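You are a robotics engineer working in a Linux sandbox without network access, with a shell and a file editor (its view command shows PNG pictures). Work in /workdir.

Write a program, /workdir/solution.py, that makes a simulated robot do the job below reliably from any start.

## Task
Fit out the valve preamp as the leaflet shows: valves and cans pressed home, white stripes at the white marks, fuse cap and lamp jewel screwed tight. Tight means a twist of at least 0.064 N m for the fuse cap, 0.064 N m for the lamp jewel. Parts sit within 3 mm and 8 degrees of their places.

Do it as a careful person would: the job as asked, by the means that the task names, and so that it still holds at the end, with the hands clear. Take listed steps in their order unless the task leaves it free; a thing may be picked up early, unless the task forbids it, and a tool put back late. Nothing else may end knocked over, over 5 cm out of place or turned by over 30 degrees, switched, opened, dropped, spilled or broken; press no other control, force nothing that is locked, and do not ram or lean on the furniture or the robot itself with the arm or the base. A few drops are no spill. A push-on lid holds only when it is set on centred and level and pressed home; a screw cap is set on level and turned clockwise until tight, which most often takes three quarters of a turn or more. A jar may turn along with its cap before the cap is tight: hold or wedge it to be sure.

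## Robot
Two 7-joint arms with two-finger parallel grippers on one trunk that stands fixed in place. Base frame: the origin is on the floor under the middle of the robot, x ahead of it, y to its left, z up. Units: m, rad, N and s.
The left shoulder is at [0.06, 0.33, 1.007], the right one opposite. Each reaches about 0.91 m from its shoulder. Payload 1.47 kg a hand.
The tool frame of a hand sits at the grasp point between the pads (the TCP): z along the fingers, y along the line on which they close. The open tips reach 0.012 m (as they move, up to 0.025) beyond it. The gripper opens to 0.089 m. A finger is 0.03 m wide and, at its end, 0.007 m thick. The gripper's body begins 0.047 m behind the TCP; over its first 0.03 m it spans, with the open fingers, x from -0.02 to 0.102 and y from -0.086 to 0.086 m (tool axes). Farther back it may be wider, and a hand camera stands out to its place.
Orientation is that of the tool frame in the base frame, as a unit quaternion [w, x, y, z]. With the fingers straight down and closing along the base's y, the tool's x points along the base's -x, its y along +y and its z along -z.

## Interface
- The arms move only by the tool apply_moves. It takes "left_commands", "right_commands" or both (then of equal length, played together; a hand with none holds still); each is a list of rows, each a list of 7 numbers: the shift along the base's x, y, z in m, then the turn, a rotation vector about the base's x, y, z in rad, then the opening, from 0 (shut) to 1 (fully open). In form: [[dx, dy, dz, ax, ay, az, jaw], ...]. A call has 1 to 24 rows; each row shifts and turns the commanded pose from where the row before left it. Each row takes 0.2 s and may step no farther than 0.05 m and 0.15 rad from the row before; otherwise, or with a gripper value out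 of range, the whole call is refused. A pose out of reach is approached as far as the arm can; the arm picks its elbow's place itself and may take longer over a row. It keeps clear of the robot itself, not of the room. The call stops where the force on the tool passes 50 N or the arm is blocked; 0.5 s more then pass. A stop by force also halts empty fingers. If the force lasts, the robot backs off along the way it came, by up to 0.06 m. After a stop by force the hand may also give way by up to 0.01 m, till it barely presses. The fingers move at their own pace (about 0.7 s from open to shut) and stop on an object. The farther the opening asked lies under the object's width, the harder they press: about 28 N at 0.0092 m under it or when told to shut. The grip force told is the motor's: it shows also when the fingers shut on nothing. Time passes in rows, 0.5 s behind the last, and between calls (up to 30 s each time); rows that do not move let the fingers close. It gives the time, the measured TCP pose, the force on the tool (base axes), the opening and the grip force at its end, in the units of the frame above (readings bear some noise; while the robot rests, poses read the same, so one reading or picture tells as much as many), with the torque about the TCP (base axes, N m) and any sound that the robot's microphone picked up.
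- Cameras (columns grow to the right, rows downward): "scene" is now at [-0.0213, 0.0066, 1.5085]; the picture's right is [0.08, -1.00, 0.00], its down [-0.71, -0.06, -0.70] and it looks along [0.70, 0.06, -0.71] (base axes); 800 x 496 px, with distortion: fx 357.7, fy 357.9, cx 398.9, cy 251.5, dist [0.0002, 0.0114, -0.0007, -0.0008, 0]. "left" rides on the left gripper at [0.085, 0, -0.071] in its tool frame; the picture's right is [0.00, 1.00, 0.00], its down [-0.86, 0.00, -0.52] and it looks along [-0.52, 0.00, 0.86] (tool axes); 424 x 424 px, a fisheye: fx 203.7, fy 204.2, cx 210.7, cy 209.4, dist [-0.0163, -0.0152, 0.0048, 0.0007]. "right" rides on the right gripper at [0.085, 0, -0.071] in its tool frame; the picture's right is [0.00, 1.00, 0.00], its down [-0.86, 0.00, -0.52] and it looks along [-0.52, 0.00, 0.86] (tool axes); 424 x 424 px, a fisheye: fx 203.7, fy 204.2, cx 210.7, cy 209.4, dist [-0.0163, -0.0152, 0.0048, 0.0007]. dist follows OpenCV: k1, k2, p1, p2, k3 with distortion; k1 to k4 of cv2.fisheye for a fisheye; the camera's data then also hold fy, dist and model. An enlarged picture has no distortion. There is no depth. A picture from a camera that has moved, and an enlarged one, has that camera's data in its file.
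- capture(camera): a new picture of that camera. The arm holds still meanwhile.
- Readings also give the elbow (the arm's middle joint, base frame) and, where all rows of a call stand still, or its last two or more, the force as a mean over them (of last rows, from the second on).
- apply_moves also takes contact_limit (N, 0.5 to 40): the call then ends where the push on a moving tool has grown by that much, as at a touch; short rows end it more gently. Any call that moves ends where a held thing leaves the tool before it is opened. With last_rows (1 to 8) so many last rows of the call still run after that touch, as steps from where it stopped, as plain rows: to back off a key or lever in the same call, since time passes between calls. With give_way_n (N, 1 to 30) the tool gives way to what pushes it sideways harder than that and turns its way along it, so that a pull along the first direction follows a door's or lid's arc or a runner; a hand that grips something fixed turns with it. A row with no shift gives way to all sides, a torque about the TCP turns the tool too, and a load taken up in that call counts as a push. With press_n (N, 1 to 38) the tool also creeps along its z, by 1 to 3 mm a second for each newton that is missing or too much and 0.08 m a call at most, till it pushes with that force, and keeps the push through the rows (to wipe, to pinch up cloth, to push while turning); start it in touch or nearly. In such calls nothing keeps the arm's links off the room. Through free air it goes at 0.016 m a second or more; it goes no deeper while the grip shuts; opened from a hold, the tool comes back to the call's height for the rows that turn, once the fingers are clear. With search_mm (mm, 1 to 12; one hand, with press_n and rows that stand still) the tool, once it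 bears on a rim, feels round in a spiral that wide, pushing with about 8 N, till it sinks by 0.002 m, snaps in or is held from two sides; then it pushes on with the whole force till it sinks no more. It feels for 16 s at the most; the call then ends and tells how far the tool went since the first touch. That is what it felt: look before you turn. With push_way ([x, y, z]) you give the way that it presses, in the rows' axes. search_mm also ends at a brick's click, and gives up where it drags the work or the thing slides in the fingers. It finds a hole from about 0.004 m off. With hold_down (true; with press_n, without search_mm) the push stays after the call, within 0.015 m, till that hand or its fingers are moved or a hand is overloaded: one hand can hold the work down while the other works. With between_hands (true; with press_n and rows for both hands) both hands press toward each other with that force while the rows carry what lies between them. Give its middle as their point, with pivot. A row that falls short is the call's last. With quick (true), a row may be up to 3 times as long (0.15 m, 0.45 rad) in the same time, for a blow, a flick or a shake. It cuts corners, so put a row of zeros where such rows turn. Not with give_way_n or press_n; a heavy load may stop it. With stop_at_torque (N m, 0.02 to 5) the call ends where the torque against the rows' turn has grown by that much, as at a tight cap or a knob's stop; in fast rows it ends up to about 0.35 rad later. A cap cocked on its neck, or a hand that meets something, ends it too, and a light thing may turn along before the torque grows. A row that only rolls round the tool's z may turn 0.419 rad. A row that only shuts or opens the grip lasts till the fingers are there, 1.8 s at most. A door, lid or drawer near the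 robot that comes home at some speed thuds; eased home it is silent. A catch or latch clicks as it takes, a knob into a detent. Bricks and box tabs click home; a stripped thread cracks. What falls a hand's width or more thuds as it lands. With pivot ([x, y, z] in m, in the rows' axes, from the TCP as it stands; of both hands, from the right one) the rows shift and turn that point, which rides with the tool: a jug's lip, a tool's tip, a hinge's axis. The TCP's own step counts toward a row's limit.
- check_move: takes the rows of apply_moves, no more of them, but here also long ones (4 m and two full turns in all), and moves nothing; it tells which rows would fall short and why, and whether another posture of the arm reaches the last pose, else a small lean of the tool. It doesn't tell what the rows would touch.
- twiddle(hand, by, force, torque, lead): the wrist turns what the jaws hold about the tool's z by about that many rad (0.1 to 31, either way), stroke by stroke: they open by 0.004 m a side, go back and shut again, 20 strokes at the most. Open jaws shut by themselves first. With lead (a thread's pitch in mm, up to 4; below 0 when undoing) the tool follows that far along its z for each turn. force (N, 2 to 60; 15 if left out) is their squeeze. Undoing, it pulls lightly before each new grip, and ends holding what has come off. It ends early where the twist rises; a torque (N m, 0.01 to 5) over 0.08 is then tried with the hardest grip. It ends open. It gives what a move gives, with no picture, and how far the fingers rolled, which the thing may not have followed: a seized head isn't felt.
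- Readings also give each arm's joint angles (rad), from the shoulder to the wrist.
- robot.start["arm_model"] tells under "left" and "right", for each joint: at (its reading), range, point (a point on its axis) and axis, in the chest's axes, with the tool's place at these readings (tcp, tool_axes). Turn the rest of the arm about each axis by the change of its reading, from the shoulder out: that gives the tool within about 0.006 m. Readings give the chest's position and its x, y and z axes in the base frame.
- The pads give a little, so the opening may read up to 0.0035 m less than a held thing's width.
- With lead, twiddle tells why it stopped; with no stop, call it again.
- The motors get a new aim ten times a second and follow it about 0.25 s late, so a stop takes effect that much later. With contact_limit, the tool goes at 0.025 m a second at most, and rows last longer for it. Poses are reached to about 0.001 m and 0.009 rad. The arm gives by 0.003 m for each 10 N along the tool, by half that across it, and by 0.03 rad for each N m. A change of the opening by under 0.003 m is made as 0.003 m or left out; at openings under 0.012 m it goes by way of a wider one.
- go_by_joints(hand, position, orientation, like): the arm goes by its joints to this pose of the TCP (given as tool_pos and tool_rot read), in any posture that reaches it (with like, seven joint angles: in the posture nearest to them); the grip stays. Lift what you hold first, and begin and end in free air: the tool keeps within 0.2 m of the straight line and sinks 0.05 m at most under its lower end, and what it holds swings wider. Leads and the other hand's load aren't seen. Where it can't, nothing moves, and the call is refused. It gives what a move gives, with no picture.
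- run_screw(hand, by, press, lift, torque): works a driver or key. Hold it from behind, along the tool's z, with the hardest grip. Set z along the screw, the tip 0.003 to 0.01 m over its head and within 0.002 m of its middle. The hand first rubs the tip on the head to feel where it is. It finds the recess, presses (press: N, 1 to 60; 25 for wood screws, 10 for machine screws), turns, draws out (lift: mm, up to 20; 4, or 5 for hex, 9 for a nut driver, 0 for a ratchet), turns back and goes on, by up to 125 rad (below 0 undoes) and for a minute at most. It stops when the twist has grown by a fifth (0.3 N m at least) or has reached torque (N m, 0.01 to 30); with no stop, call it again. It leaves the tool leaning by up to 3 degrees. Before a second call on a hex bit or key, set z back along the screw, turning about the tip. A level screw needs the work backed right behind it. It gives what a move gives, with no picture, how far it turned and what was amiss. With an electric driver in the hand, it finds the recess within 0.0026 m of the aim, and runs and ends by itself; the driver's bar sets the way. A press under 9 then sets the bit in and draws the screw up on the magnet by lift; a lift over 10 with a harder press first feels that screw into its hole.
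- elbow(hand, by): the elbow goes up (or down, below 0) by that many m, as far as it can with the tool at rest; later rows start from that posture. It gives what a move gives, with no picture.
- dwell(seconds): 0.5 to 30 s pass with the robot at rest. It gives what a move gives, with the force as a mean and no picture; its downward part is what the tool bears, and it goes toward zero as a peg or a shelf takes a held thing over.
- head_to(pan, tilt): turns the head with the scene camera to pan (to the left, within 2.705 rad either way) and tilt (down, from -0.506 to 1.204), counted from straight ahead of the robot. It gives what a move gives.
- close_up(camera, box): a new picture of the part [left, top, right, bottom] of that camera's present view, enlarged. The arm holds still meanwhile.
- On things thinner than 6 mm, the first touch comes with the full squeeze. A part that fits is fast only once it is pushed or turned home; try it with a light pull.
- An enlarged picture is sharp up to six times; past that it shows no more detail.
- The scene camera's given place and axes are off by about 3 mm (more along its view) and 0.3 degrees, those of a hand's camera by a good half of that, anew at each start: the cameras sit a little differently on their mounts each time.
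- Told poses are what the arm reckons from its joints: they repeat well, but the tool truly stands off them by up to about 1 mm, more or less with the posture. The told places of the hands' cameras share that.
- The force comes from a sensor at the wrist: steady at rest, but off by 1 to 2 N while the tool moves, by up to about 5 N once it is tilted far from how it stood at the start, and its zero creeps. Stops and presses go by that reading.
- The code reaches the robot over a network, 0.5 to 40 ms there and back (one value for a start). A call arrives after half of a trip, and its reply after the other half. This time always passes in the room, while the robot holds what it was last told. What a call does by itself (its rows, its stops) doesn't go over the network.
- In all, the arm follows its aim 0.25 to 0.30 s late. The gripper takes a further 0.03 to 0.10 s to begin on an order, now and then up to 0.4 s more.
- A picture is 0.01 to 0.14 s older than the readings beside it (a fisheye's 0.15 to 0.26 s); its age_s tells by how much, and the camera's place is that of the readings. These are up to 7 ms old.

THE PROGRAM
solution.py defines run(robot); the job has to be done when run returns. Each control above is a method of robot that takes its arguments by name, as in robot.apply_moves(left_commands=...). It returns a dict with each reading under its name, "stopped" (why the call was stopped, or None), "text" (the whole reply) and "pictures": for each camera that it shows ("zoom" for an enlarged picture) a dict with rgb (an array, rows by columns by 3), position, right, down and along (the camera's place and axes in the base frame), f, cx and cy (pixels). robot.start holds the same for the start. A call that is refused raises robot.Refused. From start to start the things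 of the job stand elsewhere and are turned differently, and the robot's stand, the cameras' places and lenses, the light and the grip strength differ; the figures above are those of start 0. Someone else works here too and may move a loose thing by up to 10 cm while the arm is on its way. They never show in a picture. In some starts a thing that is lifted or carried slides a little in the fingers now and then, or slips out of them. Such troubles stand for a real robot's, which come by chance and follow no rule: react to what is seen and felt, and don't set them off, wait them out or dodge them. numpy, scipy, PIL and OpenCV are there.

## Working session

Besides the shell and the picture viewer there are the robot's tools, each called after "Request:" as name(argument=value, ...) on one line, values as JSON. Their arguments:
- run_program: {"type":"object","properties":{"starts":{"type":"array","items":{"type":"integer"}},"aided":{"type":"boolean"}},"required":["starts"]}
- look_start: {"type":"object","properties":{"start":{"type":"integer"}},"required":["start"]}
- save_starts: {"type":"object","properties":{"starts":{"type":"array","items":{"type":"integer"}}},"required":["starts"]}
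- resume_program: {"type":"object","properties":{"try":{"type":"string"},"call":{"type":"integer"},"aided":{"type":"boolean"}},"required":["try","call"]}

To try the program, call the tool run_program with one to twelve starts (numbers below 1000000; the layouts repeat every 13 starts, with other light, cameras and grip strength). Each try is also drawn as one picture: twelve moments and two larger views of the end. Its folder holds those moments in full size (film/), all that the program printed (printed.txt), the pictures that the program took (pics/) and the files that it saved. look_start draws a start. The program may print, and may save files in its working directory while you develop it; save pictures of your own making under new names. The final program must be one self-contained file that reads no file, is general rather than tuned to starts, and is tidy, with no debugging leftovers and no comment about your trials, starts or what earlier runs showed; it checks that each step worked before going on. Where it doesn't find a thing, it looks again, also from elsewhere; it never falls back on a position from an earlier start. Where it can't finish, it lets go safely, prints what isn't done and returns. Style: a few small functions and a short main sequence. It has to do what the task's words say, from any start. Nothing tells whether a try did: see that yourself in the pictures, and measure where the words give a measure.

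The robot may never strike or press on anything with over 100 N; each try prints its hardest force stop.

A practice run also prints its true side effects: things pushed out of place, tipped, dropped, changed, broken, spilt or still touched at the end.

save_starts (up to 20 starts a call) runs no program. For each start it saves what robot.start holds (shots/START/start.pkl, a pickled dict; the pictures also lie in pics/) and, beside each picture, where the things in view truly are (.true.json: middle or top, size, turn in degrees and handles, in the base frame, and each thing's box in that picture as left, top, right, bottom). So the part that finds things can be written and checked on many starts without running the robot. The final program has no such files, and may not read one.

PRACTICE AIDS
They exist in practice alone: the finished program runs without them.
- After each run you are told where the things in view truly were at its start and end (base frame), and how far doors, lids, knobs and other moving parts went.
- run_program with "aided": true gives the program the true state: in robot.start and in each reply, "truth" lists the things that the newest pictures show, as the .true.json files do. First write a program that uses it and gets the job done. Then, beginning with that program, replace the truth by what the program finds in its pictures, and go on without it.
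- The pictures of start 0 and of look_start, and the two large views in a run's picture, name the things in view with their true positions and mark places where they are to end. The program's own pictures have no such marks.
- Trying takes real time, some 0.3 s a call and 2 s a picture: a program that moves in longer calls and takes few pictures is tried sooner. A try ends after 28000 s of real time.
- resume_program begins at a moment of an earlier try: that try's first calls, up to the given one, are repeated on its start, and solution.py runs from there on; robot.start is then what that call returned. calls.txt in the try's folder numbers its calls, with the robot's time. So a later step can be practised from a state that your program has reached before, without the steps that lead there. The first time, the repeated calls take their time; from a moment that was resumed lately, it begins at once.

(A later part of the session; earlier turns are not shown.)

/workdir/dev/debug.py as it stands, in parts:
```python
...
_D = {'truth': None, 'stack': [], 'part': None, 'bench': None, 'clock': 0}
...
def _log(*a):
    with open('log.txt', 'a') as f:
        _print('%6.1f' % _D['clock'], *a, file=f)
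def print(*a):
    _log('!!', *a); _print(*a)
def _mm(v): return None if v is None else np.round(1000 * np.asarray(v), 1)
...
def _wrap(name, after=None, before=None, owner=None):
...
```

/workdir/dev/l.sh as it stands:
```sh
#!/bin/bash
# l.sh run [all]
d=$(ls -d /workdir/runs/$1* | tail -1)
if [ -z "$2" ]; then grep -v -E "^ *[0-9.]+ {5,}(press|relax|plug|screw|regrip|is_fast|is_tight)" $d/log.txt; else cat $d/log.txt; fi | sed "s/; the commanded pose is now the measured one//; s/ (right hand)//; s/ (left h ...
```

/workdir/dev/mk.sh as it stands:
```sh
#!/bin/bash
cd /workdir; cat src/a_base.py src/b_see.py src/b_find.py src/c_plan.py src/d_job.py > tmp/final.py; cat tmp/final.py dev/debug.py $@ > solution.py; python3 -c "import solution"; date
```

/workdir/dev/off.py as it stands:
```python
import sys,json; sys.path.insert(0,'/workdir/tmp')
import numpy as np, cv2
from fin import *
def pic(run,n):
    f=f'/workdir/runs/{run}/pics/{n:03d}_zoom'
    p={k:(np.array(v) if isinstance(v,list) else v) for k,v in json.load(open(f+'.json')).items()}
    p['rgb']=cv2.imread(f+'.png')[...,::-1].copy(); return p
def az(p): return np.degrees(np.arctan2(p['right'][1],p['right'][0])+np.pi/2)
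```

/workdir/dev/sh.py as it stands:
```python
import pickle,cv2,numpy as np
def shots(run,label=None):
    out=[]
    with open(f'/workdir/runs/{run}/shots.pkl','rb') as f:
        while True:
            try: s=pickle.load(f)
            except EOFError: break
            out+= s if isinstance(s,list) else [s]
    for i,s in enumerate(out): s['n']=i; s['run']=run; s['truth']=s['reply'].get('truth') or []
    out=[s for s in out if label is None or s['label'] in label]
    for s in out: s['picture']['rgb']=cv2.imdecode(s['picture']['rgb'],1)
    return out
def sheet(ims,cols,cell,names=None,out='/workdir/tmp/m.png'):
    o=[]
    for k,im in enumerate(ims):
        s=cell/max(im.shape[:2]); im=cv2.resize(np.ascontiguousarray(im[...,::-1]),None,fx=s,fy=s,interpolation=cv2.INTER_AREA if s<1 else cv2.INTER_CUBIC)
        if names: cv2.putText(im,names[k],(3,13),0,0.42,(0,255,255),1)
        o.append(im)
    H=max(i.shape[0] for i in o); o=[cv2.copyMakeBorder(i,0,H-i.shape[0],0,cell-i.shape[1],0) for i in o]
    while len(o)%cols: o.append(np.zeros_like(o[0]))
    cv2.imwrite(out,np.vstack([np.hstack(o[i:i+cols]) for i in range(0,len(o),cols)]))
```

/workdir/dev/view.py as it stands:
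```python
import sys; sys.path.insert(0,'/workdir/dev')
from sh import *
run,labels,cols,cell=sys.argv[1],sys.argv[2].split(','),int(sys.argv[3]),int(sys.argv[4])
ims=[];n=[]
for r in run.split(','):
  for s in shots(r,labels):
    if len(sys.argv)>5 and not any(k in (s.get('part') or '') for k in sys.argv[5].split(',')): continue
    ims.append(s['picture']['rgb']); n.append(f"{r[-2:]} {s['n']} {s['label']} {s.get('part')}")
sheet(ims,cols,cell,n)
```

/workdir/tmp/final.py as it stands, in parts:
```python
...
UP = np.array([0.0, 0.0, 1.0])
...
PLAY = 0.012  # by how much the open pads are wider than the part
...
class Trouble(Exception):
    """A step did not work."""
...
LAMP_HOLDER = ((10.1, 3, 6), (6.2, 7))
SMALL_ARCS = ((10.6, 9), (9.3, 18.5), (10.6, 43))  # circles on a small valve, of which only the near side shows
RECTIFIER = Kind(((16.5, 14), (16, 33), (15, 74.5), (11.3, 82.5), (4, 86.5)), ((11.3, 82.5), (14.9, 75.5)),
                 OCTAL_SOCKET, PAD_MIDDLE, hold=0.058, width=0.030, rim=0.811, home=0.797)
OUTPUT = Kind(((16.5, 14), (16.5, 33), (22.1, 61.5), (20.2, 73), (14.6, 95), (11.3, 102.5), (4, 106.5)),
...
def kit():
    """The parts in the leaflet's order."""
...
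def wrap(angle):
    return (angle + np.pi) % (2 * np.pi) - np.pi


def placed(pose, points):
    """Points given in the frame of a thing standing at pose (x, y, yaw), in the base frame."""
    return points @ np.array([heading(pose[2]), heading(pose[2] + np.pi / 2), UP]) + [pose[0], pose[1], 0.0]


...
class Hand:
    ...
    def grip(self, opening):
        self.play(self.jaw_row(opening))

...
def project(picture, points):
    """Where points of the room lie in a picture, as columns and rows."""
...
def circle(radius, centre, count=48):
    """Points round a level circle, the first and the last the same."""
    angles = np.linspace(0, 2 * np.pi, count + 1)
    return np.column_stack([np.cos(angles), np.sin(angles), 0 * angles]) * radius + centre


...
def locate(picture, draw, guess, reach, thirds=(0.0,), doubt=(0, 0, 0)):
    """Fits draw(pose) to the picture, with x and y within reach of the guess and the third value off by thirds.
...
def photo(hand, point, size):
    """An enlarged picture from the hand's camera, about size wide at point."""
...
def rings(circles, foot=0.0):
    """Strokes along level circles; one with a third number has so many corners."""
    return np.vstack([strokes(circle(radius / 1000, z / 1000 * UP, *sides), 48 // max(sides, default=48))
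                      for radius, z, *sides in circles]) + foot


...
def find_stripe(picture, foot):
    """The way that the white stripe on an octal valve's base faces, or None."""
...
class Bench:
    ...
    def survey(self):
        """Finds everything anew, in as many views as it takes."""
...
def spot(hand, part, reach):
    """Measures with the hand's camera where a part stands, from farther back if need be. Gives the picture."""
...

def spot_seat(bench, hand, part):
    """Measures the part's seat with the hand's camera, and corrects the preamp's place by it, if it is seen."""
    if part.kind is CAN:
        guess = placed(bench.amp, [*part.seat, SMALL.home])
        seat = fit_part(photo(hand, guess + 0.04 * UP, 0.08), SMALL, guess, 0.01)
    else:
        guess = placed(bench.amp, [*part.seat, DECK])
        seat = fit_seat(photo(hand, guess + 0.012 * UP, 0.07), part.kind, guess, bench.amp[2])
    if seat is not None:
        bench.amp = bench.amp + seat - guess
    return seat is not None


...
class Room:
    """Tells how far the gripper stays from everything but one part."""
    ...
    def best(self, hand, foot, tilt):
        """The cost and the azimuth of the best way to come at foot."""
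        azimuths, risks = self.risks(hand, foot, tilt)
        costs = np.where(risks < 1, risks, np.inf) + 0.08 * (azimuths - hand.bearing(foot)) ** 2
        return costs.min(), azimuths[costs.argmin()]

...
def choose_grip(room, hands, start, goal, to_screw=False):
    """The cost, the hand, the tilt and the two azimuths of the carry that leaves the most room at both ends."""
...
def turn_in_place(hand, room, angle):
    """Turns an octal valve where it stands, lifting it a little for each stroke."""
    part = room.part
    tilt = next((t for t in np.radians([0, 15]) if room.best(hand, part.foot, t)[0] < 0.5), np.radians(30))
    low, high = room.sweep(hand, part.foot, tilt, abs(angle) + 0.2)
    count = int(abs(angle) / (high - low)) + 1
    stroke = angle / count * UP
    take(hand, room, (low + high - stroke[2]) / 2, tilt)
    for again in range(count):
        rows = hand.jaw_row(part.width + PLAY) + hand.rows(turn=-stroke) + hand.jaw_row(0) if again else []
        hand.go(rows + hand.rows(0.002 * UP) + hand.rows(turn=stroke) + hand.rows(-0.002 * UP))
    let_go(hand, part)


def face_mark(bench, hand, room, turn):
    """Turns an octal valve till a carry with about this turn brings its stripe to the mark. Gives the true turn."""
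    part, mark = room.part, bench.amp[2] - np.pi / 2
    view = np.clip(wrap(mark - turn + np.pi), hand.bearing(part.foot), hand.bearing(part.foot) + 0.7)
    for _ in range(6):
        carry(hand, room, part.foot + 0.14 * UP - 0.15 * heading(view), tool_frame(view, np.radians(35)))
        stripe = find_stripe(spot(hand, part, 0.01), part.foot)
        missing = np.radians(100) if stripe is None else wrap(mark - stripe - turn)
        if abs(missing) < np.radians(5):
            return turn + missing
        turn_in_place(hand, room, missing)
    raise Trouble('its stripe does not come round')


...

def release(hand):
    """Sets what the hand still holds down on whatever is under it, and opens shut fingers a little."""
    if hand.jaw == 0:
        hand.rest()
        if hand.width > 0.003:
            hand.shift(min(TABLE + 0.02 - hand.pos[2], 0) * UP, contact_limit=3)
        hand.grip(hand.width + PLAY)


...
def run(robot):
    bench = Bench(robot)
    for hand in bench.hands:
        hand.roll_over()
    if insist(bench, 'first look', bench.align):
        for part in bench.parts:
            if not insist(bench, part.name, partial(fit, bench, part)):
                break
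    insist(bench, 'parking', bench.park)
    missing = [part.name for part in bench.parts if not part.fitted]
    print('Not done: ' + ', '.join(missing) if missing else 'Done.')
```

```bash
cd /workdir && grep -E "EXP|held|SOUND|press z|relax z|is_fast|!!|==" runs/040_start104/log.txt | sed 's/  */ /g' | cut -c1-170
```

```text
 12.3 == rectifier call 8
 102.4 held [-0.2 -1.5 -0.1 -0. ] score 0.63 w 0.0288 ('TRUE', array([-0.2, -0.5, -0.7]), 'tilt', 0, 'yaw-amp', 12)
 107.5 press z 871.6 [ 1.1 0.3 -1. ] Mz -0.04 w 0.0288 az -11
 108.3 press z 870.6 [ 0.7 0.3 -1.3] Mz -0.02 w 0.0288 az -11
 109.1 press z 869.3 [2.8 0.8 0.6] Mz -0.05 w 0.0288 az -11
 109.9 press z 868.5 [1. 1.1 2.5] Mz -0.04 w 0.0288 az -11
 110.7 press z 868.2 [-0.2 1.5 3.8] Mz -0.02 w 0.0288 az -11
 111.4 press z 867.5 [-0.7 1.1 6.1] Mz -0.05 w 0.0288 az -11
 112.2 press z 864.0 [1.4 0.7 5.2] Mz -0.04 w 0.0288 az -11
 113.0 press z 864.0 [0.8 0.4 8. ] Mz -0.04 w 0.0288 az -11
 113.8 press z 863.6 [-0.4 0.8 10.4] Mz -0.05 w 0.0288 az -11
 114.5 press z 863.1 [-0.7 0.3 12. ] Mz -0.05 w 0.0288 az -11
 115.3 press z 862.7 [-0.4 0.7 14.2] Mz -0.05 w 0.0288 az -11
 116.1 press z 862.4 [ 0.9 0. 16.4] Mz -0.06 w 0.0288 az -11
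 116.9 press z 862.1 [ 0.1 0.4 18.2] Mz -0.06 w 0.0288 az -11
 117.6 SOUND heard: snap
 117.6 press z 858.0 [ 4. -1.4 16.6] Mz -0.07 w 0.0288 az -10
 118.4 relax z 858.2 [12.1 -5.2 2.5] Mz -0.03 w 0.0288 az -10
 119.2 relax z 858.3 [ 6.5 -2.9 0.3] Mz -0.1 w 0.0288 az -10
 120.0 relax z 858.3 [ 3.8 -1.8 0.4] Mz -0.01 w 0.0288 az -11
 120.8 relax z 858.3 [ 1.8 -2.2 0. ] Mz -0.06 w 0.0288 az -11
 121.5 relax z 858.4 [ 0.1 -2.1 -1.5] Mz -0.05 w 0.0288 az -10
 121.5 EXP seated ([0.814, 0.031, 0.84], -82.0, 1) ([0.772, 0.011, 0.797], -93.0, 0) [0.8122 0.0315 0.8584] [ 0.1 -2.1 -1.5] -0.05 az -10.4
 122.4 EXP twist ([0.814, 0.031, 0.84], -83.0, 1) ([0.772, 0.011, 0.797], -93.0, 0) [0.8125 0.0318 0.8584] [ 0.5 -2.2 -3. ] 0.05 az -11.2
 123.2 EXP twist ([0.814, 0.031, 0.84], -84.0, 1) ([0.772, 0.011, 0.797], -93.0, 0) [0.8122 0.0318 0.8584] [ 0.2 -2.4 -1.9] 0.01 az -12.7
 124.0 EXP twist ([0.814, 0.031, 0.84], -86.0, 1) ([0.772, 0.011, 0.797], -93.0, 0) [0.8125 0.0317 0.8585] [ 0.5 -3.2 -2.8] 0.07 az -14.2
 124.8 EXP twist ([0.814, 0.031, 0.84], -87.0, 1) ([0.772, 0.011, 0.797], -93.0, 0) [0.8123 0.0318 0.8585] [-0.6 -2.3 -2. ] 0.06 az -15.6
 125.7 EXP twist ([0.814, 0.031, 0.84], -89.0, 1) ([0.772, 0.011, 0.797], -93.0, 0) [0.8124 0.0318 0.8585] [ 0. -2.9 -2.3] 0.06 az -17.3
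 126.5 EXP twist ([0.814, 0.031, 0.84], -90.0, 1) ([0.772, 0.011, 0.797], -93.0, 0) [0.8128 0.0321 0.8585] [ 0.1 -2.6 -2.3] 0.05 az -18.5
 127.4 EXP twist ([0.814, 0.031, 0.84], -91.0, 1) ([0.772, 0.011, 0.797], -93.0, 0) [0.8125 0.0318 0.8585] [-0.4 -2.4 -1.4] 0.0 az -20.3
 128.3 EXP twist ([0.814, 0.031, 0.84], -93.0, 1) ([0.772, 0.011, 0.797], -93.0, 0) [0.8128 0.0321 0.8585] [-0.5 -2.5 -1.3] 0.05 az -21.6
 129.1 relax z 858.5 [ 0.4 -1.3 -2. ] Mz -0.01 w 0.0288 az -22
 129.1 EXP relaxed ([0.814, 0.031, 0.84], -93.0, 1) ([0.772, 0.011, 0.797], -93.0, 0) [0.8127 0.0321 0.8585] [ 0.4 -1.3 -2. ] -0.01 az -21.6
 130.9 EXP let go ([0.814, 0.031, 0.84], -93.0, 1) ([0.772, 0.011, 0.797], -93.0, 0) [0.8026 0.0367 0.9341] [ 0.6 0.6 -1.1] -0.07 az -21.9
 130.9 == output valve call 120
 183.8 held [ 0.3 -0.8 0.4 -0.7] score 0.52 w 0.0432 ('TRUE', array([ 0.5, -0.1, -0.5]), 'tilt', 0, 'yaw-amp', -16)
 188.4 press z 879.9 [ 0.7 -0.1 -0.5] Mz -0.03 w 0.0432 az -33
 189.3 press z 878.8 [1.2 0.4 0.3] Mz -0.03 w 0.0432 az -33
 190.1 press z 877.9 [0.7 0.6 2.4] Mz -0.04 w 0.0432 az -33
 190.9 press z 877.4 [0.5 0.5 3.4] Mz -0.03 w 0.0432 az -33
 191.7 press z 876.7 [1.2 0.2 5.3] Mz -0.05 w 0.0432 az -33
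 192.4 press z 872.9 [ 2.3 -0.9 4.8] Mz 0.0 w 0.0432 az -33
 193.2 press z 872.7 [-1.4 0.2 8.2] Mz -0.02 w 0.0432 az -33
 194.0 press z 872.5 [-1.2 0.4 10.5] Mz -0.03 w 0.0432 az -33
 194.8 press z 872.2 [ 0. 0.2 11.8] Mz -0.02 w 0.0432 az -33
 195.5 press z 871.5 [-1.1 0. 14.5] Mz -0.02 w 0.0432 az -33
 196.3 press z 871.2 [-0.4 0.3 16.2] Mz -0.03 w 0.0432 az -33
 197.1 press z 871.0 [ 0.3 0.4 17.7] Mz -0.04 w 0.0432 az -33
 197.9 SOUND heard: snap
 197.9 press z 866.8 [ 2.7 -0.8 17.1] Mz -0.05 w 0.0432 az -33
 198.7 relax z 867.3 [ 7.9 -1.7 3. ] Mz 0.01 w 0.0432 az -33
 199.4 relax z 867.4 [ 3.9 -0.1 0.6] Mz -0.04 w 0.0432 az -33
 200.2 relax z 867.4 [ 2.3 -0.2 -1. ] Mz 0.0 w 0.0432 az -33
 200.2 EXP seated ([0.817, 0.11, 0.85], -109.0, 2) ([0.772, 0.011, 0.797], -93.0, 0) [0.8156 0.111 0.8674] [ 2.3 -0.2 -1. ] 0.0 az -32.8
 201.0 EXP pull ([0.817, 0.11, 0.85], -109.0, 2) ([0.772, 0.011, 0.797], -93.0, 0) [0.8155 0.111 0.8674] [ 5.1 -0.9 -4.4] 0.01 az -32.9
 201.9 EXP pull ([0.817, 0.11, 0.851], -109.0, 2) ([0.772, 0.011, 0.797], -93.0, 0) [0.8153 0.1111 0.8674] [ 6. -1. -6.1] 0.01 az -32.9
 202.7 EXP pull ([0.817, 0.11, 0.851], -109.0, 2) ([0.772, 0.011, 0.797], -93.0, 0) [0.8153 0.1112 0.8675] [ 5.4 -1.3 -7.5] 0.03 az -32.9
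 203.5 EXP pull ([0.817, 0.11, 0.851], -109.0, 3) ([0.772, 0.011, 0.797], -93.0, 0) [0.8151 0.1115 0.8675] [ 6. -1.2 -9.2] 0.01 az -32.9
 204.4 EXP pull ([0.816, 0.111, 0.851], -109.0, 3) ([0.772, 0.011, 0.797], -93.0, 0) [0.8149 0.1117 0.8677] [ 6.3 -1.3 -10. ] 0.01 az -32.9
 205.2 EXP pull ([0.816, 0.111, 0.851], -109.0, 3) ([0.772, 0.011, 0.797], -93.0, 0) [0.8147 0.1118 0.8678] [ 6.7 -0.9 -11.9] 0.01 az -32.8
 206.0 EXP pull ([0.816, 0.111, 0.851], -109.0, 4) ([0.772, 0.011, 0.797], -93.0, 0) [0.8142 0.1122 0.8678] [ 7.5 -0.9 -13.4] 0.0 az -32.8
 206.9 EXP pull ([0.816, 0.111, 0.851], -109.0, 4) ([0.772, 0.011, 0.797], -93.0, 0) [0.8142 0.1123 0.8682] [ 6.7 -1.1 -14.9] 0.0 az -32.9
 207.7 EXP pull ([0.816, 0.111, 0.854], -109.0, 4) ([0.772, 0.011, 0.797], -93.0, 0) [0.8142 0.1123 0.8703] [ 6.8 -1. -14.5] -0.01 az -32.9
 208.7 SOUND heard: pop
 208.7 EXP pull ([0.816, 0.11, 0.871], -109.0, 4) ([0.772, 0.011, 0.797], -93.0, 0) [0.8146 0.1111 0.8875] [ 0.8 -0.2 -0.6] -0.02 az -32.8
 209.5 EXP pull ([0.817, 0.11, 0.873], -109.0, 4) ([0.772, 0.011, 0.797], -93.0, 0) [0.8149 0.111 0.8901] [ 0.9 -0.1 -0.8] -0.03 az -32.8
 210.3 EXP pull ([0.817, 0.11, 0.875], -109.0, 4) ([0.772, 0.011, 0.797], -93.0, 0) [0.8152 0.1111 0.8918] [ 0.8 -0.3 -1.1] -0.02 az -32.8
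 211.2 EXP pull ([0.817, 0.11, 0.877], -109.0, 4) ([0.772, 0.011, 0.797], -93.0, 0) [0.8149 0.1111 0.894 ] [ 0.8 -0.4 -1.1] -0.02 az -32.8
 212.0 EXP pull ([0.817, 0.11, 0.879], -109.0, 4) ([0.772, 0.011, 0.797], -93.0, 0) [0.815 0.1112 0.8958] [ 0.7 0. -1. ] -0.03 az -32.8
 212.8 press z 893.2 [ 0.6 0.1 -0.7] Mz -0.04 w 0.0429 az -33
 213.6 press z 892.2 [ 0.4 0. -0.6] Mz -0.02 w 0.0429 az -33
 214.4 press z 889.3 [ 0.6 0. -0.5] Mz -0.02 w 0.0429 az -33
 215.2 press z 888.3 [ 0.7 -0.1 -0.5] Mz -0.03 w 0.0429 az -33
 215.9 press z 885.4 [ 0.6 0. -0.6] Mz -0.02 w 0.0429 az -33
 216.7 press z 884.2 [ 0.7 0. -0.7] Mz -0.03 w 0.0429 az -33
 217.5 press z 881.8 [ 0.7 -0.1 -0.7] Mz -0.03 w 0.0429 az -33
 218.2 press z 880.1 [ 0.8 0. -0.9] Mz -0.04 w 0.0429 az -33
 219.0 press z 878.4 [0.3 0.5 0.2] Mz -0.01 w 0.0432 az -33
 219.8 press z 877.8 [1.6 1.6 1.7] Mz -0.01 w 0.0432 az -33
 220.6 press z 877.0 [0.4 1.5 3.9] Mz -0.01 w 0.0432 az -33
 221.4 press z 876.2 [-0.9 1.8 6.3] Mz -0.01 w 0.0432 az -33
 222.1 press z 873.0 [1.6 1. 4.9] Mz -0.04 w 0.0429 az -33
 222.9 press z 873.0 [0.7 0.4 7.9] Mz -0.03 w 0.0432 az -33
 223.7 press z 872.9 [-0.6 0.8 10.7] Mz -0.05 w 0.0432 az -33
 224.5 press z 872.6 [-1.3 0.3 13.4] Mz -0.06 w 0.0432 az -33
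 225.2 press z 872.3 [-0.4 -0.9 14.5] Mz -0.02 w 0.0432 az -33
 226.0 press z 872.2 [ 0.2 -0.9 16.7] Mz -0.04 w 0.0432 az -33
 226.8 press z 872.1 [-1. -0.6 19.7] Mz -0.04 w 0.0432 az -33
 227.6 press z 871.9 [-0.1 -1.3 22.1] Mz -0.05 w 0.0432 az -33
 228.4 press z 871.8 [-0.3 -1.1 24. ] Mz -0.05 w 0.0432 az -33
 229.1 press z 871.5 [ 0.5 -0.9 26.6] Mz -0.05 w 0.0432 az -33
 229.9 press z 871.3 [ 0.3 -0.7 29.3] Mz -0.01 w 0.0429 az -33
 231.2 press z 871.3 [0.7 1. 2.3] Mz -0.05 w 0.0429 az -33
 232.0 press z 871.6 [ 3.6 -0.1 3. ] Mz -0.06 w 0.0429 az -33
 232.7 press z 871.6 [2.6 0.2 5. ] Mz -0.06 w 0.0429 az -33
 233.5 press z 871.6 [0.9 0.7 7.8] Mz -0.07 w 0.0429 az -33
 234.3 press z 871.5 [ 2.1 -0.1 10.3] Mz -0.05 w 0.0429 az -33
 235.1 press z 871.5 [ 0.1 0.6 13.1] Mz -0.08 w 0.0429 az -33
 235.8 press z 871.5 [ 1.5 -0.4 15.1] Mz -0.06 w 0.0429 az -33
 236.6 press z 871.5 [-0.4 0.3 17.9] Mz -0.07 w 0.0429 az -33
 237.4 press z 871.4 [ 0.4 -0.6 20. ] Mz -0.06 w 0.0429 az -34
 238.2 press z 871.4 [ 0.8 -0.4 22.5] Mz -0.07 w 0.0429 az -34
 239.0 press z 871.4 [ 0. -0.7 25.3] Mz -0.05 w 0.0429 az -34
 239.7 press z 871.3 [ 0.4 -0.6 27.5] Mz -0.08 w 0.0429 az -34
 241.0 press z 871.3 [0.6 0.7 2.3] Mz -0.05 w 0.0429 az -34
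 241.8 press z 871.4 [ 3.2 -0.2 2.7] Mz -0.05 w 0.0429 az -34
 242.6 press z 871.4 [2.1 0.3 4.8] Mz -0.06 w 0.0429 az -34
 243.3 press z 871.4 [ 1.4 -0.4 7.5] Mz 0.0 w 0.0429 az -34
 244.1 press z 871.4 [ 2.1 -0.1 9.9] Mz -0.07 w 0.0429 az -34
 244.9 press z 871.4 [ 0. 0.4 12.8] Mz -0.07 w 0.0429 az -34
 245.7 press z 871.3 [-1.2 -0.1 15.4] Mz -0.01 w 0.0429 az -34
 246.4 press z 871.1 [ 1.6 -0.3 17.4] Mz -0.09 w 0.0429 az -34
 247.2 press z 871.0 [ 0.6 -0.8 19.8] Mz -0.08 w 0.0429 az -34
 248.0 press z 871.0 [ 0.4 -0.5 22.4] Mz -0.1 w 0.0429 az -34
 248.8 press z 870.9 [ 1.3 -0.4 25.1] Mz -0.13 w 0.0429 az -34
 249.6 press z 870.7 [-0.7 0.1 27.9] Mz -0.1 w 0.0429 az -34
 250.8 press z 870.8 [0.3 0.8 2.3] Mz -0.06 w 0.0429 az -34
 251.6 press z 870.8 [ 3.3 -0.4 2.9] Mz -0.05 w 0.0429 az -34
 252.4 press z 870.8 [2.2 0.1 4.9] Mz -0.07 w 0.0429 az -34
 253.2 relax z 870.9 [ 3.3 -0.7 0.7] Mz -0.04 w 0.0429 az -34
 253.9 relax z 871.0 [ 4.6 -1.1 -1.3] Mz -0.04 w 0.0429 az -34
 254.9 relax z 871.1 [ 0.9 -1.5 -0.7] Mz -0.03 w 0.0429 az -34
 254.9 EXP pressed ([0.813, 0.11, 0.855], -109.0, 6) ([0.772, 0.011, 0.797], -93.0, 0) [0.8102 0.1118 0.8711] [ 0.9 -1.5 -0.7] -0.03 az -34.3
 256.9 EXP let go ([0.815, 0.11, 0.856], -109.0, 3) ([0.772, 0.011, 0.797], -93.0, 0) [0.7997 0.1184 0.9572] [ 0.7 -0.4 -0.4] -0.02 az -34.3
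 260.6 !! Not done: valve V3, valve V2, valve V1, red can, yellow can, blue can, fuse, lamp jewel, fuse cap
```

```bash
cd /workdir && cp -r src tmp/src_038 && grep -n "def turn_in_place\|def face_mark\|def run\|def fit(" src/*.py && python3 - <<'E'
import re,glob
for f in glob.glob('src/*.py'):
    s=open(f).read(); o=s
    s=s.replace('''    tilt = next((t for t in np.radians([0, 15]) if room.best(hand, part.foot, t)[0] < 0.5), np.radians(30))
''','''    tilts = [part.tilt] if part.fitted else np.radians([0, 15, 30])
    tilt = next((t for t in tilts if room.best(hand, part.foot, t)[0] < 0.5), tilts[-1])
''')
    s=s.replace('''        missing = np.radians(100) if stripe is None else wrap(mark - stripe - turn)
        if abs(missing) < np.radians(5):
''','''        if stripe is None and part.fitted:
            raise Trouble('its stripe is not to be seen')
        missing = np.radians(100) if stripe is None else wrap(mark - stripe - turn)
        if abs(missing) < np.radians(4):
''')
    s=s.replace('''def release(hand):''','''def check_stripe(bench, part):
    """Looks at the stripe of a fitted octal valve, and turns the valve in its socket if that is off the mark."""
    bench.survey()
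    room = Room(bench, part)
    hand, part.tilt = choose_grip(room, bench.hands, part.foot, part.foot)[1:3]
    hand.grip(part.width + PLAY)
    face_mark(bench, hand, room, 0)


def release(hand):''')
    s=s.replace('''    if insist(bench, 'first look', bench.align):
        for part in bench.parts:
            if not insist(bench, part.name, partial(fit, bench, part)):
                break
    insist(bench, 'parking', bench.park)
    missing = [part.name for part in bench.parts if not part.fitted]
''','''    missing = []
    if insist(bench, 'first look', bench.align):
        for part in bench.parts:
            if not insist(bench, part.name, partial(fit, bench, part)):
                break
            if part.keyed and not insist(bench, part.name, partial(check_stripe, bench, part)):
                missing.append(f'the stripe of the {part.name}')
    insist(bench, 'parking', bench.park)
    missing += [part.name for part in bench.parts if not part.fitted]
''')
    if s!=o: open(f,'w').write(s); print(f)
E
cat > dev/exp_key2.py <<'E'


_fm = face_mark
_rng = np.random.default_rng()
def face_mark(bench, hand, room, turn):
    r = _fm(bench, hand, room, turn)
    if room.part.fitted: return r
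    off = _rng.choice([-1, 1]) * _rng.uniform(4, 11); _log('!! INJECT', round(off, 1))
    return r + np.radians(off)
_wrap('check_stripe', None, lambda b, p: _log('== check', p.name))
_insist = insist
def insist(bench, name, step):
    if name == 'valve V3': return False
    return _insist(bench, name, step)
E
bash dev/mk.sh dev/exp_key2.py; diff <(cat tmp/src_038/{a_base,b_see,b_find,c_plan,d_job}.py) tmp/final.py
```

```text
src/d_job.py:51:def turn_in_place(hand, room, angle):
src/d_job.py:65:def face_mark(bench, hand, room, turn):
src/d_job.py:281:def fit(bench, part):
src/d_job.py:328:def run(robot):
src/d_job.py
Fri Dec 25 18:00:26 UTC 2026
843c843,844
<     tilt = next((t for t in np.radians([0, 15]) if room.best(hand, part.foot, t)[0] < 0.5), np.radians(30))
---
>     tilts = [part.tilt] if part.fitted else np.radians([0, 15, 30])
>     tilt = next((t for t in tilts if room.best(hand, part.foot, t)[0] < 0.5), tilts[-1])
860a862,863
>         if stripe is None and part.fitted:
>             raise Trouble('its stripe is not to be seen')
862c865
<         if abs(missing) < np.radians(5):
---
>         if abs(missing) < np.radians(4):
1094a1098,1106
> def check_stripe(bench, part):
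>     """Looks at the stripe of a fitted octal valve, and turns the valve in its socket if that is off the mark."""
>     bench.survey()
>     room = Room(bench, part)
>     hand, part.tilt = choose_grip(room, bench.hands, part.foot, part.foot)[1:3]
>     hand.grip(part.width + PLAY)
>     face_mark(bench, hand, room, 0)
> 
> 
1120a1133
>     missing = []
1124a1138,1139
>             if part.keyed and not insist(bench, part.name, partial(check_stripe, bench, part)):
>                 missing.append(f'the stripe of the {part.name}')
1126c1141
<     missing = [part.name for part in bench.parts if not part.fitted]
---
>     missing += [part.name for part in bench.parts if not part.fitted]
```

Request:
run_program(starts=[115], aided=true)

```text
start 115: the program ran to its end; ended at 373 s after 281 calls; force stops 0; side effects: none; picture: runs/041_start115/film.png
truly, at the start (base frame, m): valve preamp middle [0.816, -0.01, 0.797], turned -106.0 degrees; output valve middle [0.721, 0.342, 0.799], turned -40.0 degrees; rectifier valve middle [0.716, 0.27, 0.789], turned -145.0 degrees; small valve middle [0.65, 0.275, 0.782], turned -95.0 degrees; small valve middle [0.655, 0.347, 0.782], turned -95.0 degrees; small valve middle [0.596, 0.352, 0.782], turned -95.0 degrees; shield can middle [0.539, -0.059, 0.772], turned -89.0 degrees; shield can middle [0.711, -0.218, 0.772], turned -92.0 degrees; shield can middle [0.646, -0.046, 0.772], turned -77.0 degrees; fuse cap middle [0.661, -0.14, 0.753], turned -106.0 degrees; lamp jewel middle [0.565, -0.192, 0.752], turned -92.0 degrees; door lever middle [0.339, 0.522, 1.021], turned to -0.0 degrees (shut 0.0, open 40.0); short block middle [0.567, -0.572, 0.755], turned -92.0 degrees; short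 block middle [0.569, -0.5, 0.755], turned -88.0 degrees; short block middle [0.566, -0.644, 0.755], turned -94.0 degrees; tall block middle [0.567, -0.718, 0.78], turned -92.0 degrees
truly, at the end (base frame, m): valve preamp middle [0.816, -0.01, 0.797], turned -106.0 degrees; fuse middle [0.592, 0.28, 0.761], turned -94.0 degrees; output valve middle [0.881, 0.075, 0.85], turned -94.0 degrees; rectifier valve middle [0.862, 0.0, 0.841], turned -106.0 degrees; small valve middle [0.652, 0.276, 0.782], turned -94.0 degrees; small valve middle [0.657, 0.348, 0.782], turned -94.0 degrees; small valve middle [0.597, 0.352, 0.782], turned -94.0 degrees; shield can middle [0.539, -0.059, 0.772], turned -89.0 degrees; shield can middle [0.711, -0.218, 0.772], turned -92.0 degrees; shield can middle [0.646, -0.046, 0.772], turned -77.0 degrees; fuse cap middle [0.661, -0.14, 0.753], turned -106.0 degrees; lamp jewel middle [0.565, -0.192, 0.752], turned -92.0 degrees; door lever middle [0.339, 0.522, 1.021], turned to -0.0 degrees (shut 0.0, open 40.0); door middle [0.05, 0.522, 0.999], turned to 0.0 degrees (shut 0.0, open 100.0); tall block middle [0.57, -0.282, 0.78], turned -94.0 degrees; short block middle [0.563, -0.356, 0.755], turned -86.0 degrees
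truly, parts that move: door lever turns from 0 (shut) to 40 (open) degrees: -0 at the start, -0 to -0 on the way, -0 at the end; door turns from 0 (shut) to 100 (open) degrees: 0 at the start, 0 to 0 on the way, 0 at the end
output valve: its stripe is not to be seen
output valve: its stripe is not to be seen
output valve: its stripe is not to be seen
output valve: its stripe is not to be seen
output valve: its stripe is not to be seen
Not done: the stripe of the output valve, valve V3, valve V2, valve V1, red can, yellow can, blue can, fuse, lamp jewel, fuse cap
```

```bash
cd /workdir && bash dev/l.sh 041 | awk '/== check/{p=1} /== output/{p=0} p' | grep -v survey | head -60; python3 dev/view.py 041_start115 face_mark/spot 5 300
```

```text
 121.2 == check rectifier
 136.5 face_mark fit score 0.47 [ 0. -0.3] TRUE-is [0.8 1. 0. ] tilt 0 yaw -98.0
 136.5 stripe 171.8 ('TRUE', 172)
 136.5 sweep [-32. -12.] tilt 55
 139.9 take fit score 0.54 [0.5 0.1] TRUE-is [0.4 0.9 0. ] tilt 0 yaw -98.0
 145.8 take fit score 0.51 [-0.6 -0.1] TRUE-is [1. 1. 0.] tilt 0 yaw -98.0
 154.3 face_mark fit score 0.48 [ 0.6 -0.1] TRUE-is [0.3 1.1 0. ] tilt 0 yaw -106.0
 154.3 stripe 163.3 ('TRUE', 164)
 300.3 == check output valve
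 314.8 face_mark fit score 0.33 [-3.5 0.7] TRUE-is [1.2 0.3 0. ] tilt 2 yaw -94.0
 314.8 stripe None ('TRUE', 176)
 314.8 !! output valve: its stripe is not to be seen
 314.8 == check output valve
 328.1 face_mark fit score 0.33 [-4.4 0.2] TRUE-is [1.9 0.5 0. ] tilt 2 yaw -94.0
 328.1 stripe None ('TRUE', 176)
 328.1 !! output valve: its stripe is not to be seen
 328.1 == check output valve
 341.3 face_mark fit score 0.33 [-3.7 0.2] TRUE-is [1.2 0.8 0. ] tilt 2 yaw -94.0
 341.3 stripe None ('TRUE', 176)
 341.3 !! output valve: its stripe is not to be seen
 341.3 == check output valve
 355.4 face_mark fit score 0.34 [-3.9 0.2] TRUE-is [1.4 0.8 0. ] tilt 2 yaw -94.0
 355.4 stripe None ('TRUE', 176)
 355.4 !! output valve: its stripe is not to be seen
 355.4 == check output valve
 369.8 face_mark fit score 0.33 [-4.2 0.7] TRUE-is [1.8 0.3 0. ] tilt 2 yaw -94.0
 369.8 stripe None ('TRUE', 176)
 369.8 !! output valve: its stripe is not to be seen
 373.4 !! Not done: the stripe of the output valve, valve V3, valve V2, valve V1, red can, yellow can, blue can, fuse, lamp jewel, fuse cap
 373.4 END
```

View /workdir/tmp/m.png

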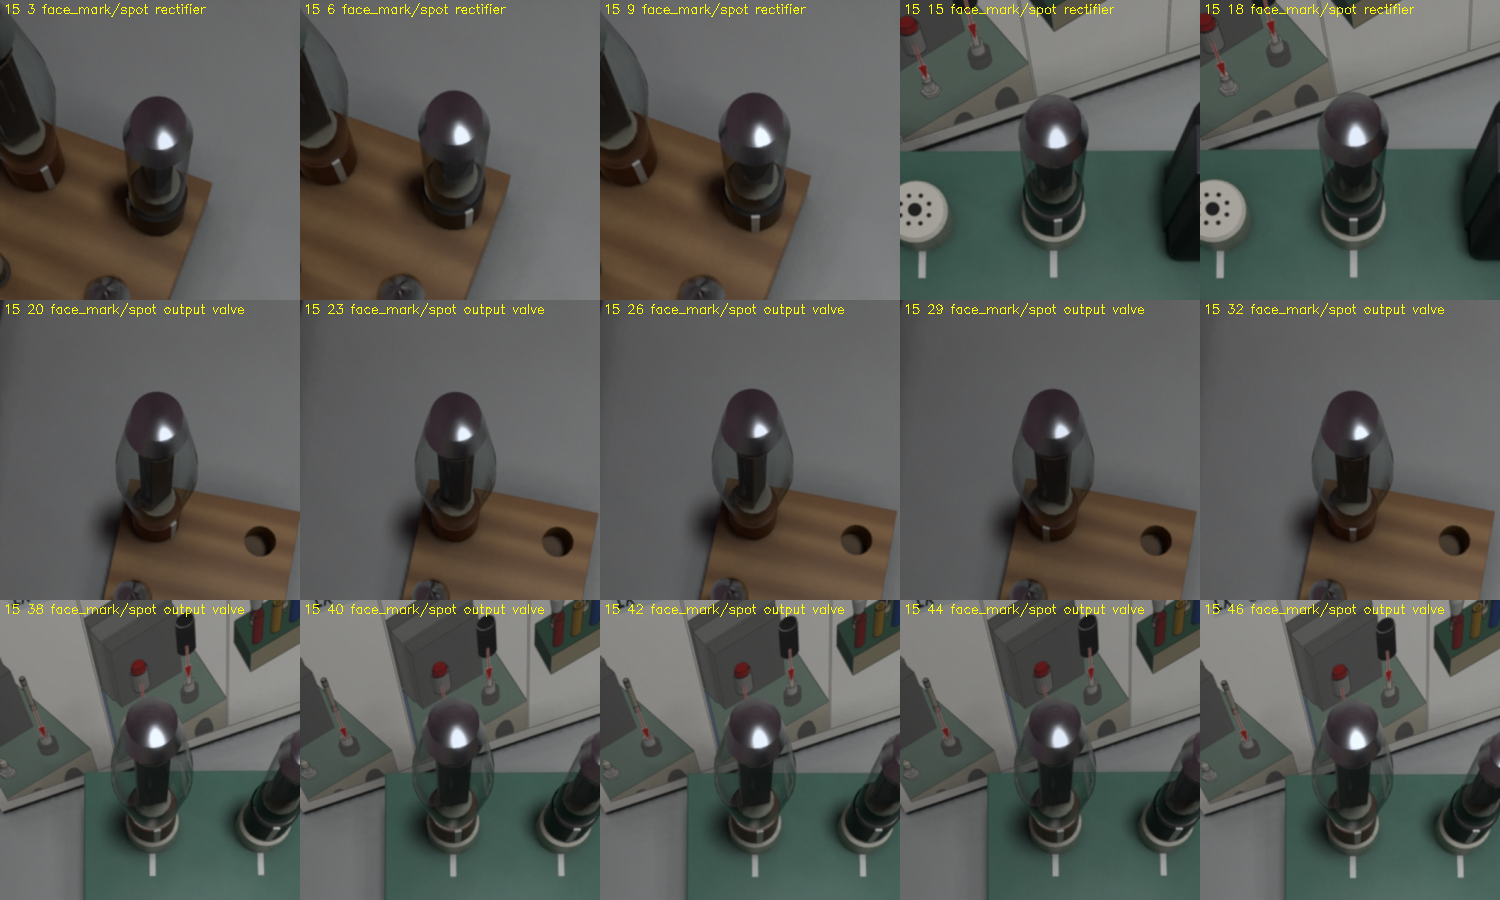

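```bash
cd /workdir && cp tmp/final.py tmp/fin.py && cat > dev/t_sock.py <<'E'
import sys; sys.path.insert(0,'/workdir/dev')
from off import *
from sh import *
ims=[];names=[]
for A in (((17.9,-1),(16.5,14.5)),((17.9,-1),(17.9,13),(16.5,14.5)),((17.9,-1),(16.5,14)),((17.9,-1),(16.5,15))):
  print(A)
  for s in shots('041_start115',['face_mark/spot']):
    if s['n'] not in (15,18,38,40,42): continue
    p=s['picture']; P=[q for q in kit() if q.name==s['part']][0]
    guess=placed(s['amp'],[*P.seat,P.kind.home])
    arcs=rings(A); arcs=arcs[arcs[:,0,:2]@(p['position']-guess)[:2]>0]
    foot,score=locate(p,lambda at:arcs+at,guess,.008)
    st=find_stripe(p,foot)
    t=min((t for t in s['truth'] if 'valve' in t['name'] and t['name'][:4]==s['part'][:4]),key=lambda t:np.linalg.norm(np.array(t['centre'][:2])-guess[:2]))
    print(s['n'],np.round(1000*(foot-guess),1),round(score,2),st and round(np.degrees(wrap(st-np.radians(t['yaw']-90))),1))
    if A==((17.9,-1),(16.5,14.5)):
        im=cv2.resize(p['rgb'],None,fx=3,fy=3,interpolation=cv2.INTER_CUBIC); im=np.clip(im*1.4,0,255).astype(np.uint8)
        for q in (project(p,(arcs+foot).mean(1))+.5)*3-.5: cv2.circle(im,tuple(np.rint(q).astype(int)),1,(255,0,0),-1)
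        c=(project(p,foot+.012*UP)*3); ims.append(cv2.getRectSubPix(im,(380,380),tuple(map(float,c)))); names.append(str(s['n']))
sheet(ims[:4],4,380,names)
E
python3 dev/t_sock.py
```

```text
((17.9, -1), (16.5, 14.5))
15 [ 8.  -3.2  0. ] 0.58 None
18 [ 8.5 -3.1  0. ] 0.57 None
38 [ 7.4 -2.3  0. ] 0.57 None
40 [ 6.5 -3.3  0. ] 0.58 None
42 [ 7.1 -3.   0. ] 0.58 None
((17.9, -1), (17.9, 13), (16.5, 14.5))
15 [-0.5  0.1  0. ] 0.57 0.4
18 [-0.2  0.2  0. ] 0.57 0.4
38 [-0.8  0.5  0. ] 0.54 -0.8
40 [-1.4 -0.1  0. ] 0.55 -0.7
42 [-1.3 -0.1  0. ] 0.55 -0.5
((17.9, -1), (16.5, 14))
15 [ 8.2 -3.2  0. ] 0.58 None
18 [ 8.5 -3.1  0. ] 0.57 None
38 [ 7.4 -2.3  0. ] 0.57 None
40 [ 6.6 -3.3  0. ] 0.58 None
42 [ 6.9 -3.   0. ] 0.58 None
((17.9, -1), (16.5, 15))
15 [ 7.9 -3.2  0. ] 0.58 None
18 [ 8.3 -3.   0. ] 0.57 None
38 [ 7.6 -2.1  0. ] 0.56 None
40 [ 6.3 -3.2  0. ] 0.57 None
42 [ 7.1 -3.   0. ] 0.57 None
```

View /workdir/tmp/m.png

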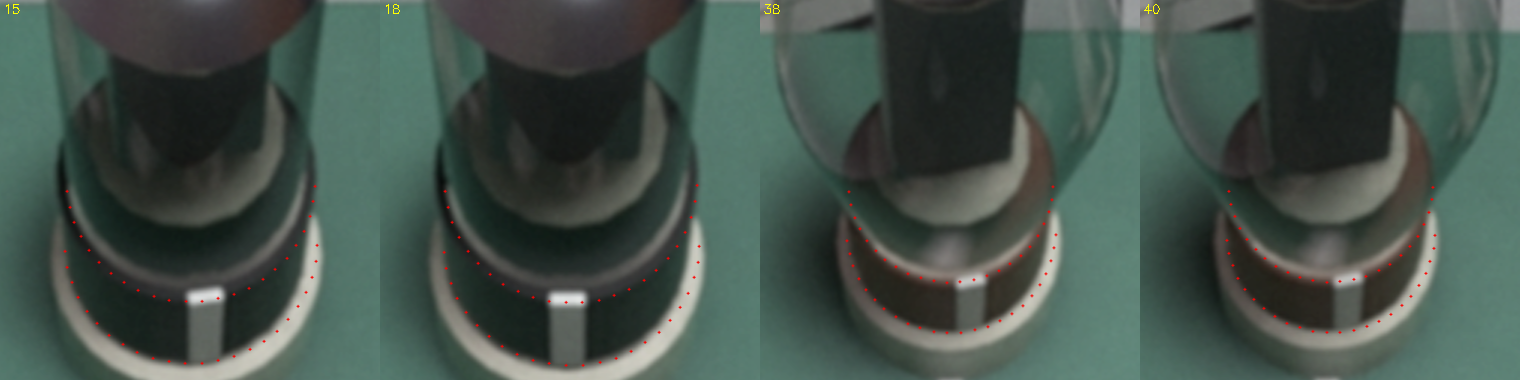

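```bash
cd /workdir && python3 - <<'E'
import glob
for f in glob.glob('src/*.py'):
    s=open(f).read(); o=s
    s=s.replace('''SMALL_ARCS = ((10.6, 9), (9.3, 18.5), (10.6, 43))  # circles on a small valve, of which only the near side shows
''','''SMALL_ARCS = ((10.6, 9), (9.3, 18.5), (10.6, 43))  # circles on a small valve, of which only the near side shows
SOCKET_ARCS = ((17.9, -1), (17.9, 13), (16.5, 14.5))  # and those at the foot of an octal valve in its socket
''')
    s=s.replace('''def spot_seat(bench, hand, part):''','''def spot_stripe(hand, part):
    """The way that an octal valve's stripe faces, or None. A fitted valve may lean, so its socket tells its axis."""
    if not part.fitted:
        return find_stripe(spot(hand, part, 0.01), part.foot)
    picture, arcs = photo(hand, part.foot + 0.015 * UP, 0.09), rings(SOCKET_ARCS)
    arcs = arcs[arcs[:, 0, :2] @ (picture['position'] - part.foot)[:2] > 0]
    foot, score = locate(picture, lambda at: arcs + at, part.foot, 0.004)
    stripe = find_stripe(picture, foot)
    if stripe is None or score < 0.33:
        raise Trouble('its stripe is not to be seen')
    return stripe


def spot_seat(bench, hand, part):''')
    s=s.replace('''        stripe = find_stripe(spot(hand, part, 0.01), part.foot)
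        if stripe is None and part.fitted:
            raise Trouble('its stripe is not to be seen')
''','''        stripe = spot_stripe(hand, part)
''')
    if s!=o: open(f,'w').write(s); print(f)
E
cat >> dev/debug.py <<'E'
_wrap('spot_stripe', lambda r, h, p: p.fitted and _log('  socket score %.2f' % _D['score'], _mm(_D['moved'][:2])))
E
bash dev/mk.sh dev/exp_key2.py
```

```text
src/b_find.py
src/d_job.py
src/a_base.py
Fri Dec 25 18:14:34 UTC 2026
```

Request:
run_program(starts=[115], aided=true)

```text
start 115: the program ran to its end; ended at 321 s after 252 calls; force stops 0; side effects: none; picture: runs/042_start115/film.png
truly, at the start (base frame, m): valve preamp middle [0.816, -0.01, 0.797], turned -106.0 degrees; output valve middle [0.721, 0.342, 0.799], turned -40.0 degrees; rectifier valve middle [0.716, 0.27, 0.789], turned -145.0 degrees; small valve middle [0.65, 0.275, 0.782], turned -95.0 degrees; small valve middle [0.655, 0.347, 0.782], turned -95.0 degrees; small valve middle [0.596, 0.352, 0.782], turned -95.0 degrees; shield can middle [0.539, -0.059, 0.772], turned -89.0 degrees; shield can middle [0.711, -0.218, 0.772], turned -92.0 degrees; shield can middle [0.646, -0.046, 0.772], turned -77.0 degrees; fuse cap middle [0.661, -0.14, 0.753], turned -106.0 degrees; lamp jewel middle [0.565, -0.192, 0.752], turned -92.0 degrees; door lever middle [0.339, 0.522, 1.021], turned to -0.0 degrees (shut 0.0, open 40.0); short block middle [0.567, -0.572, 0.755], turned -92.0 degrees; short block middle [0.569, -0.5, 0.755], turned -88.0 degrees; short block middle [0.566, -0.644, 0.755], turned -94.0 degrees; tall block middle [0.567, -0.718, 0.78], turned -92.0 degrees
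truly, at the end (base frame, m): valve preamp middle [0.816, -0.01, 0.797], turned -106.0 degrees; fuse middle [0.591, 0.281, 0.761], turned -94.0 degrees; output valve middle [0.881, 0.075, 0.851], turned -111.0 degrees; rectifier valve middle [0.862, 0.0, 0.84], turned -108.0 degrees; small valve middle [0.651, 0.276, 0.782], turned -94.0 degrees; small valve middle [0.656, 0.348, 0.782], turned -94.0 degrees; small valve middle [0.596, 0.352, 0.782], turned -94.0 degrees; shield can middle [0.539, -0.059, 0.772], turned -89.0 degrees; shield can middle [0.711, -0.218, 0.772], turned -92.0 degrees; shield can middle [0.646, -0.046, 0.772], turned -77.0 degrees; fuse cap middle [0.661, -0.14, 0.753], turned -106.0 degrees; lamp jewel middle [0.565, -0.192, 0.752], turned -92.0 degrees; door lever middle [0.339, 0.522, 1.021], turned to -0.0 degrees (shut 0.0, open 40.0); door middle [0.05, 0.522, 0.999], turned to 0.0 degrees (shut 0.0, open 100.0); tall block middle [0.57, -0.282, 0.78], turned -94.0 degrees; short block middle [0.563, -0.356, 0.755], turned -86.0 degrees
truly, parts that move: door lever turns from 0 (shut) to 40 (open) degrees: -0 at the start, -0 to -0 on the way, -0 at the end; door turns from 0 (shut) to 100 (open) degrees: 0 at the start, 0 to 0 on the way, 0 at the end
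Not done: valve V3, valve V2, valve V1, red can, yellow can, blue can, fuse, lamp jewel, fuse cap
```

```bash
cd /workdir && bash dev/l.sh 042 | grep -E "INJECT|==|socket|stripe|held|SOUND|STOP|sweep"; python3 dev/view.py 042_start115 face_mark/spot_stripe 4 380
```

```text
 16.7 == rectifier call 9
 36.9 spot_stripe fit score 0.47 [ 0.2 -1.7] TRUE-is [0.2 0.3 0. ] tilt 0 yaw -145.0
 36.9 stripe None ('TRUE', 125)
 36.9 sweep [-105. -45.] tilt 0
 64.9 spot_stripe fit score 0.45 [ 1.5 -0.1] TRUE-is [-0.8 0.4 0. ] tilt 0 yaw -45.0
 64.9 stripe -136.5 ('TRUE', -135)
 64.9 sweep [-90. -50.] tilt 0
 89.3 spot_stripe fit score 0.47 [0.7 0.3] TRUE-is [-0.8 0.1 0. ] tilt 0 yaw -72.0
 89.3 stripe -162.7 ('TRUE', -162)
 89.3 !! INJECT -10.0
 109.5 held [ 0.7 -1.4 0.9 -0. ] score 0.57 w 0.0283 ('TRUE', array([-0.5, 1.3, -1. ]), 'tilt', 0, 'yaw-amp', -8)
 125.7 SOUND heard: snap
 131.8 == check rectifier
 145.2 stripe 157.3 ('TRUE', 156)
 145.2 socket score 0.55 [-0.4 0.4]
 145.2 sweep [-32. -12.] tilt 55
 161.3 stripe 163.0 ('TRUE', 162)
 161.3 socket score 0.54 [-0.4 1.1]
 161.3 == output valve call 125
 177.3 spot_stripe fit score 0.43 [-0.6 -2.3] TRUE-is [-0.7 1. 0. ] tilt 0 yaw -40.0
 177.3 stripe None ('TRUE', -130)
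 177.3 sweep [-54. 56.] tilt 0
 199.4 spot_stripe fit score 0.44 [ 0.7 -0.6] TRUE-is [-0.9 0.5 0. ] tilt 0 yaw 60.0
 199.4 stripe None ('TRUE', -30)
 199.4 sweep [-54. 56.] tilt 0
 221.3 spot_stripe fit score 0.45 [1.9 1.6] TRUE-is [-1. 0.6 0. ] tilt 0 yaw 160.0
 221.3 stripe None ('TRUE', 70)
 221.3 sweep [-54. 56.] tilt 0
 243.3 spot_stripe fit score 0.43 [1. 0.4] TRUE-is [-0.8 0.3 0. ] tilt 0 yaw -100.0
 243.3 stripe 169.8 ('TRUE', 170)
 243.3 sweep [-14. 16.] tilt 0
 263.7 spot_stripe fit score 0.44 [1.5 0.5] TRUE-is [-0.3 1. 0. ] tilt 0 yaw -82.0
 263.7 stripe -173.3 ('TRUE', -172)
 263.7 !! INJECT -8.6
 281.3 held [-1.2 -1.6 0.4 4. ] score 0.57 w 0.0428 ('TRUE', array([-2.2, 1.1, -1.1]), 'tilt', 4, 'yaw-amp', -5)
 299.0 SOUND heard: snap
 305.4 == check output valve
 317.6 stripe 160.7 ('TRUE', 159)
 317.6 socket score 0.54 [-0.6 0.6]
```

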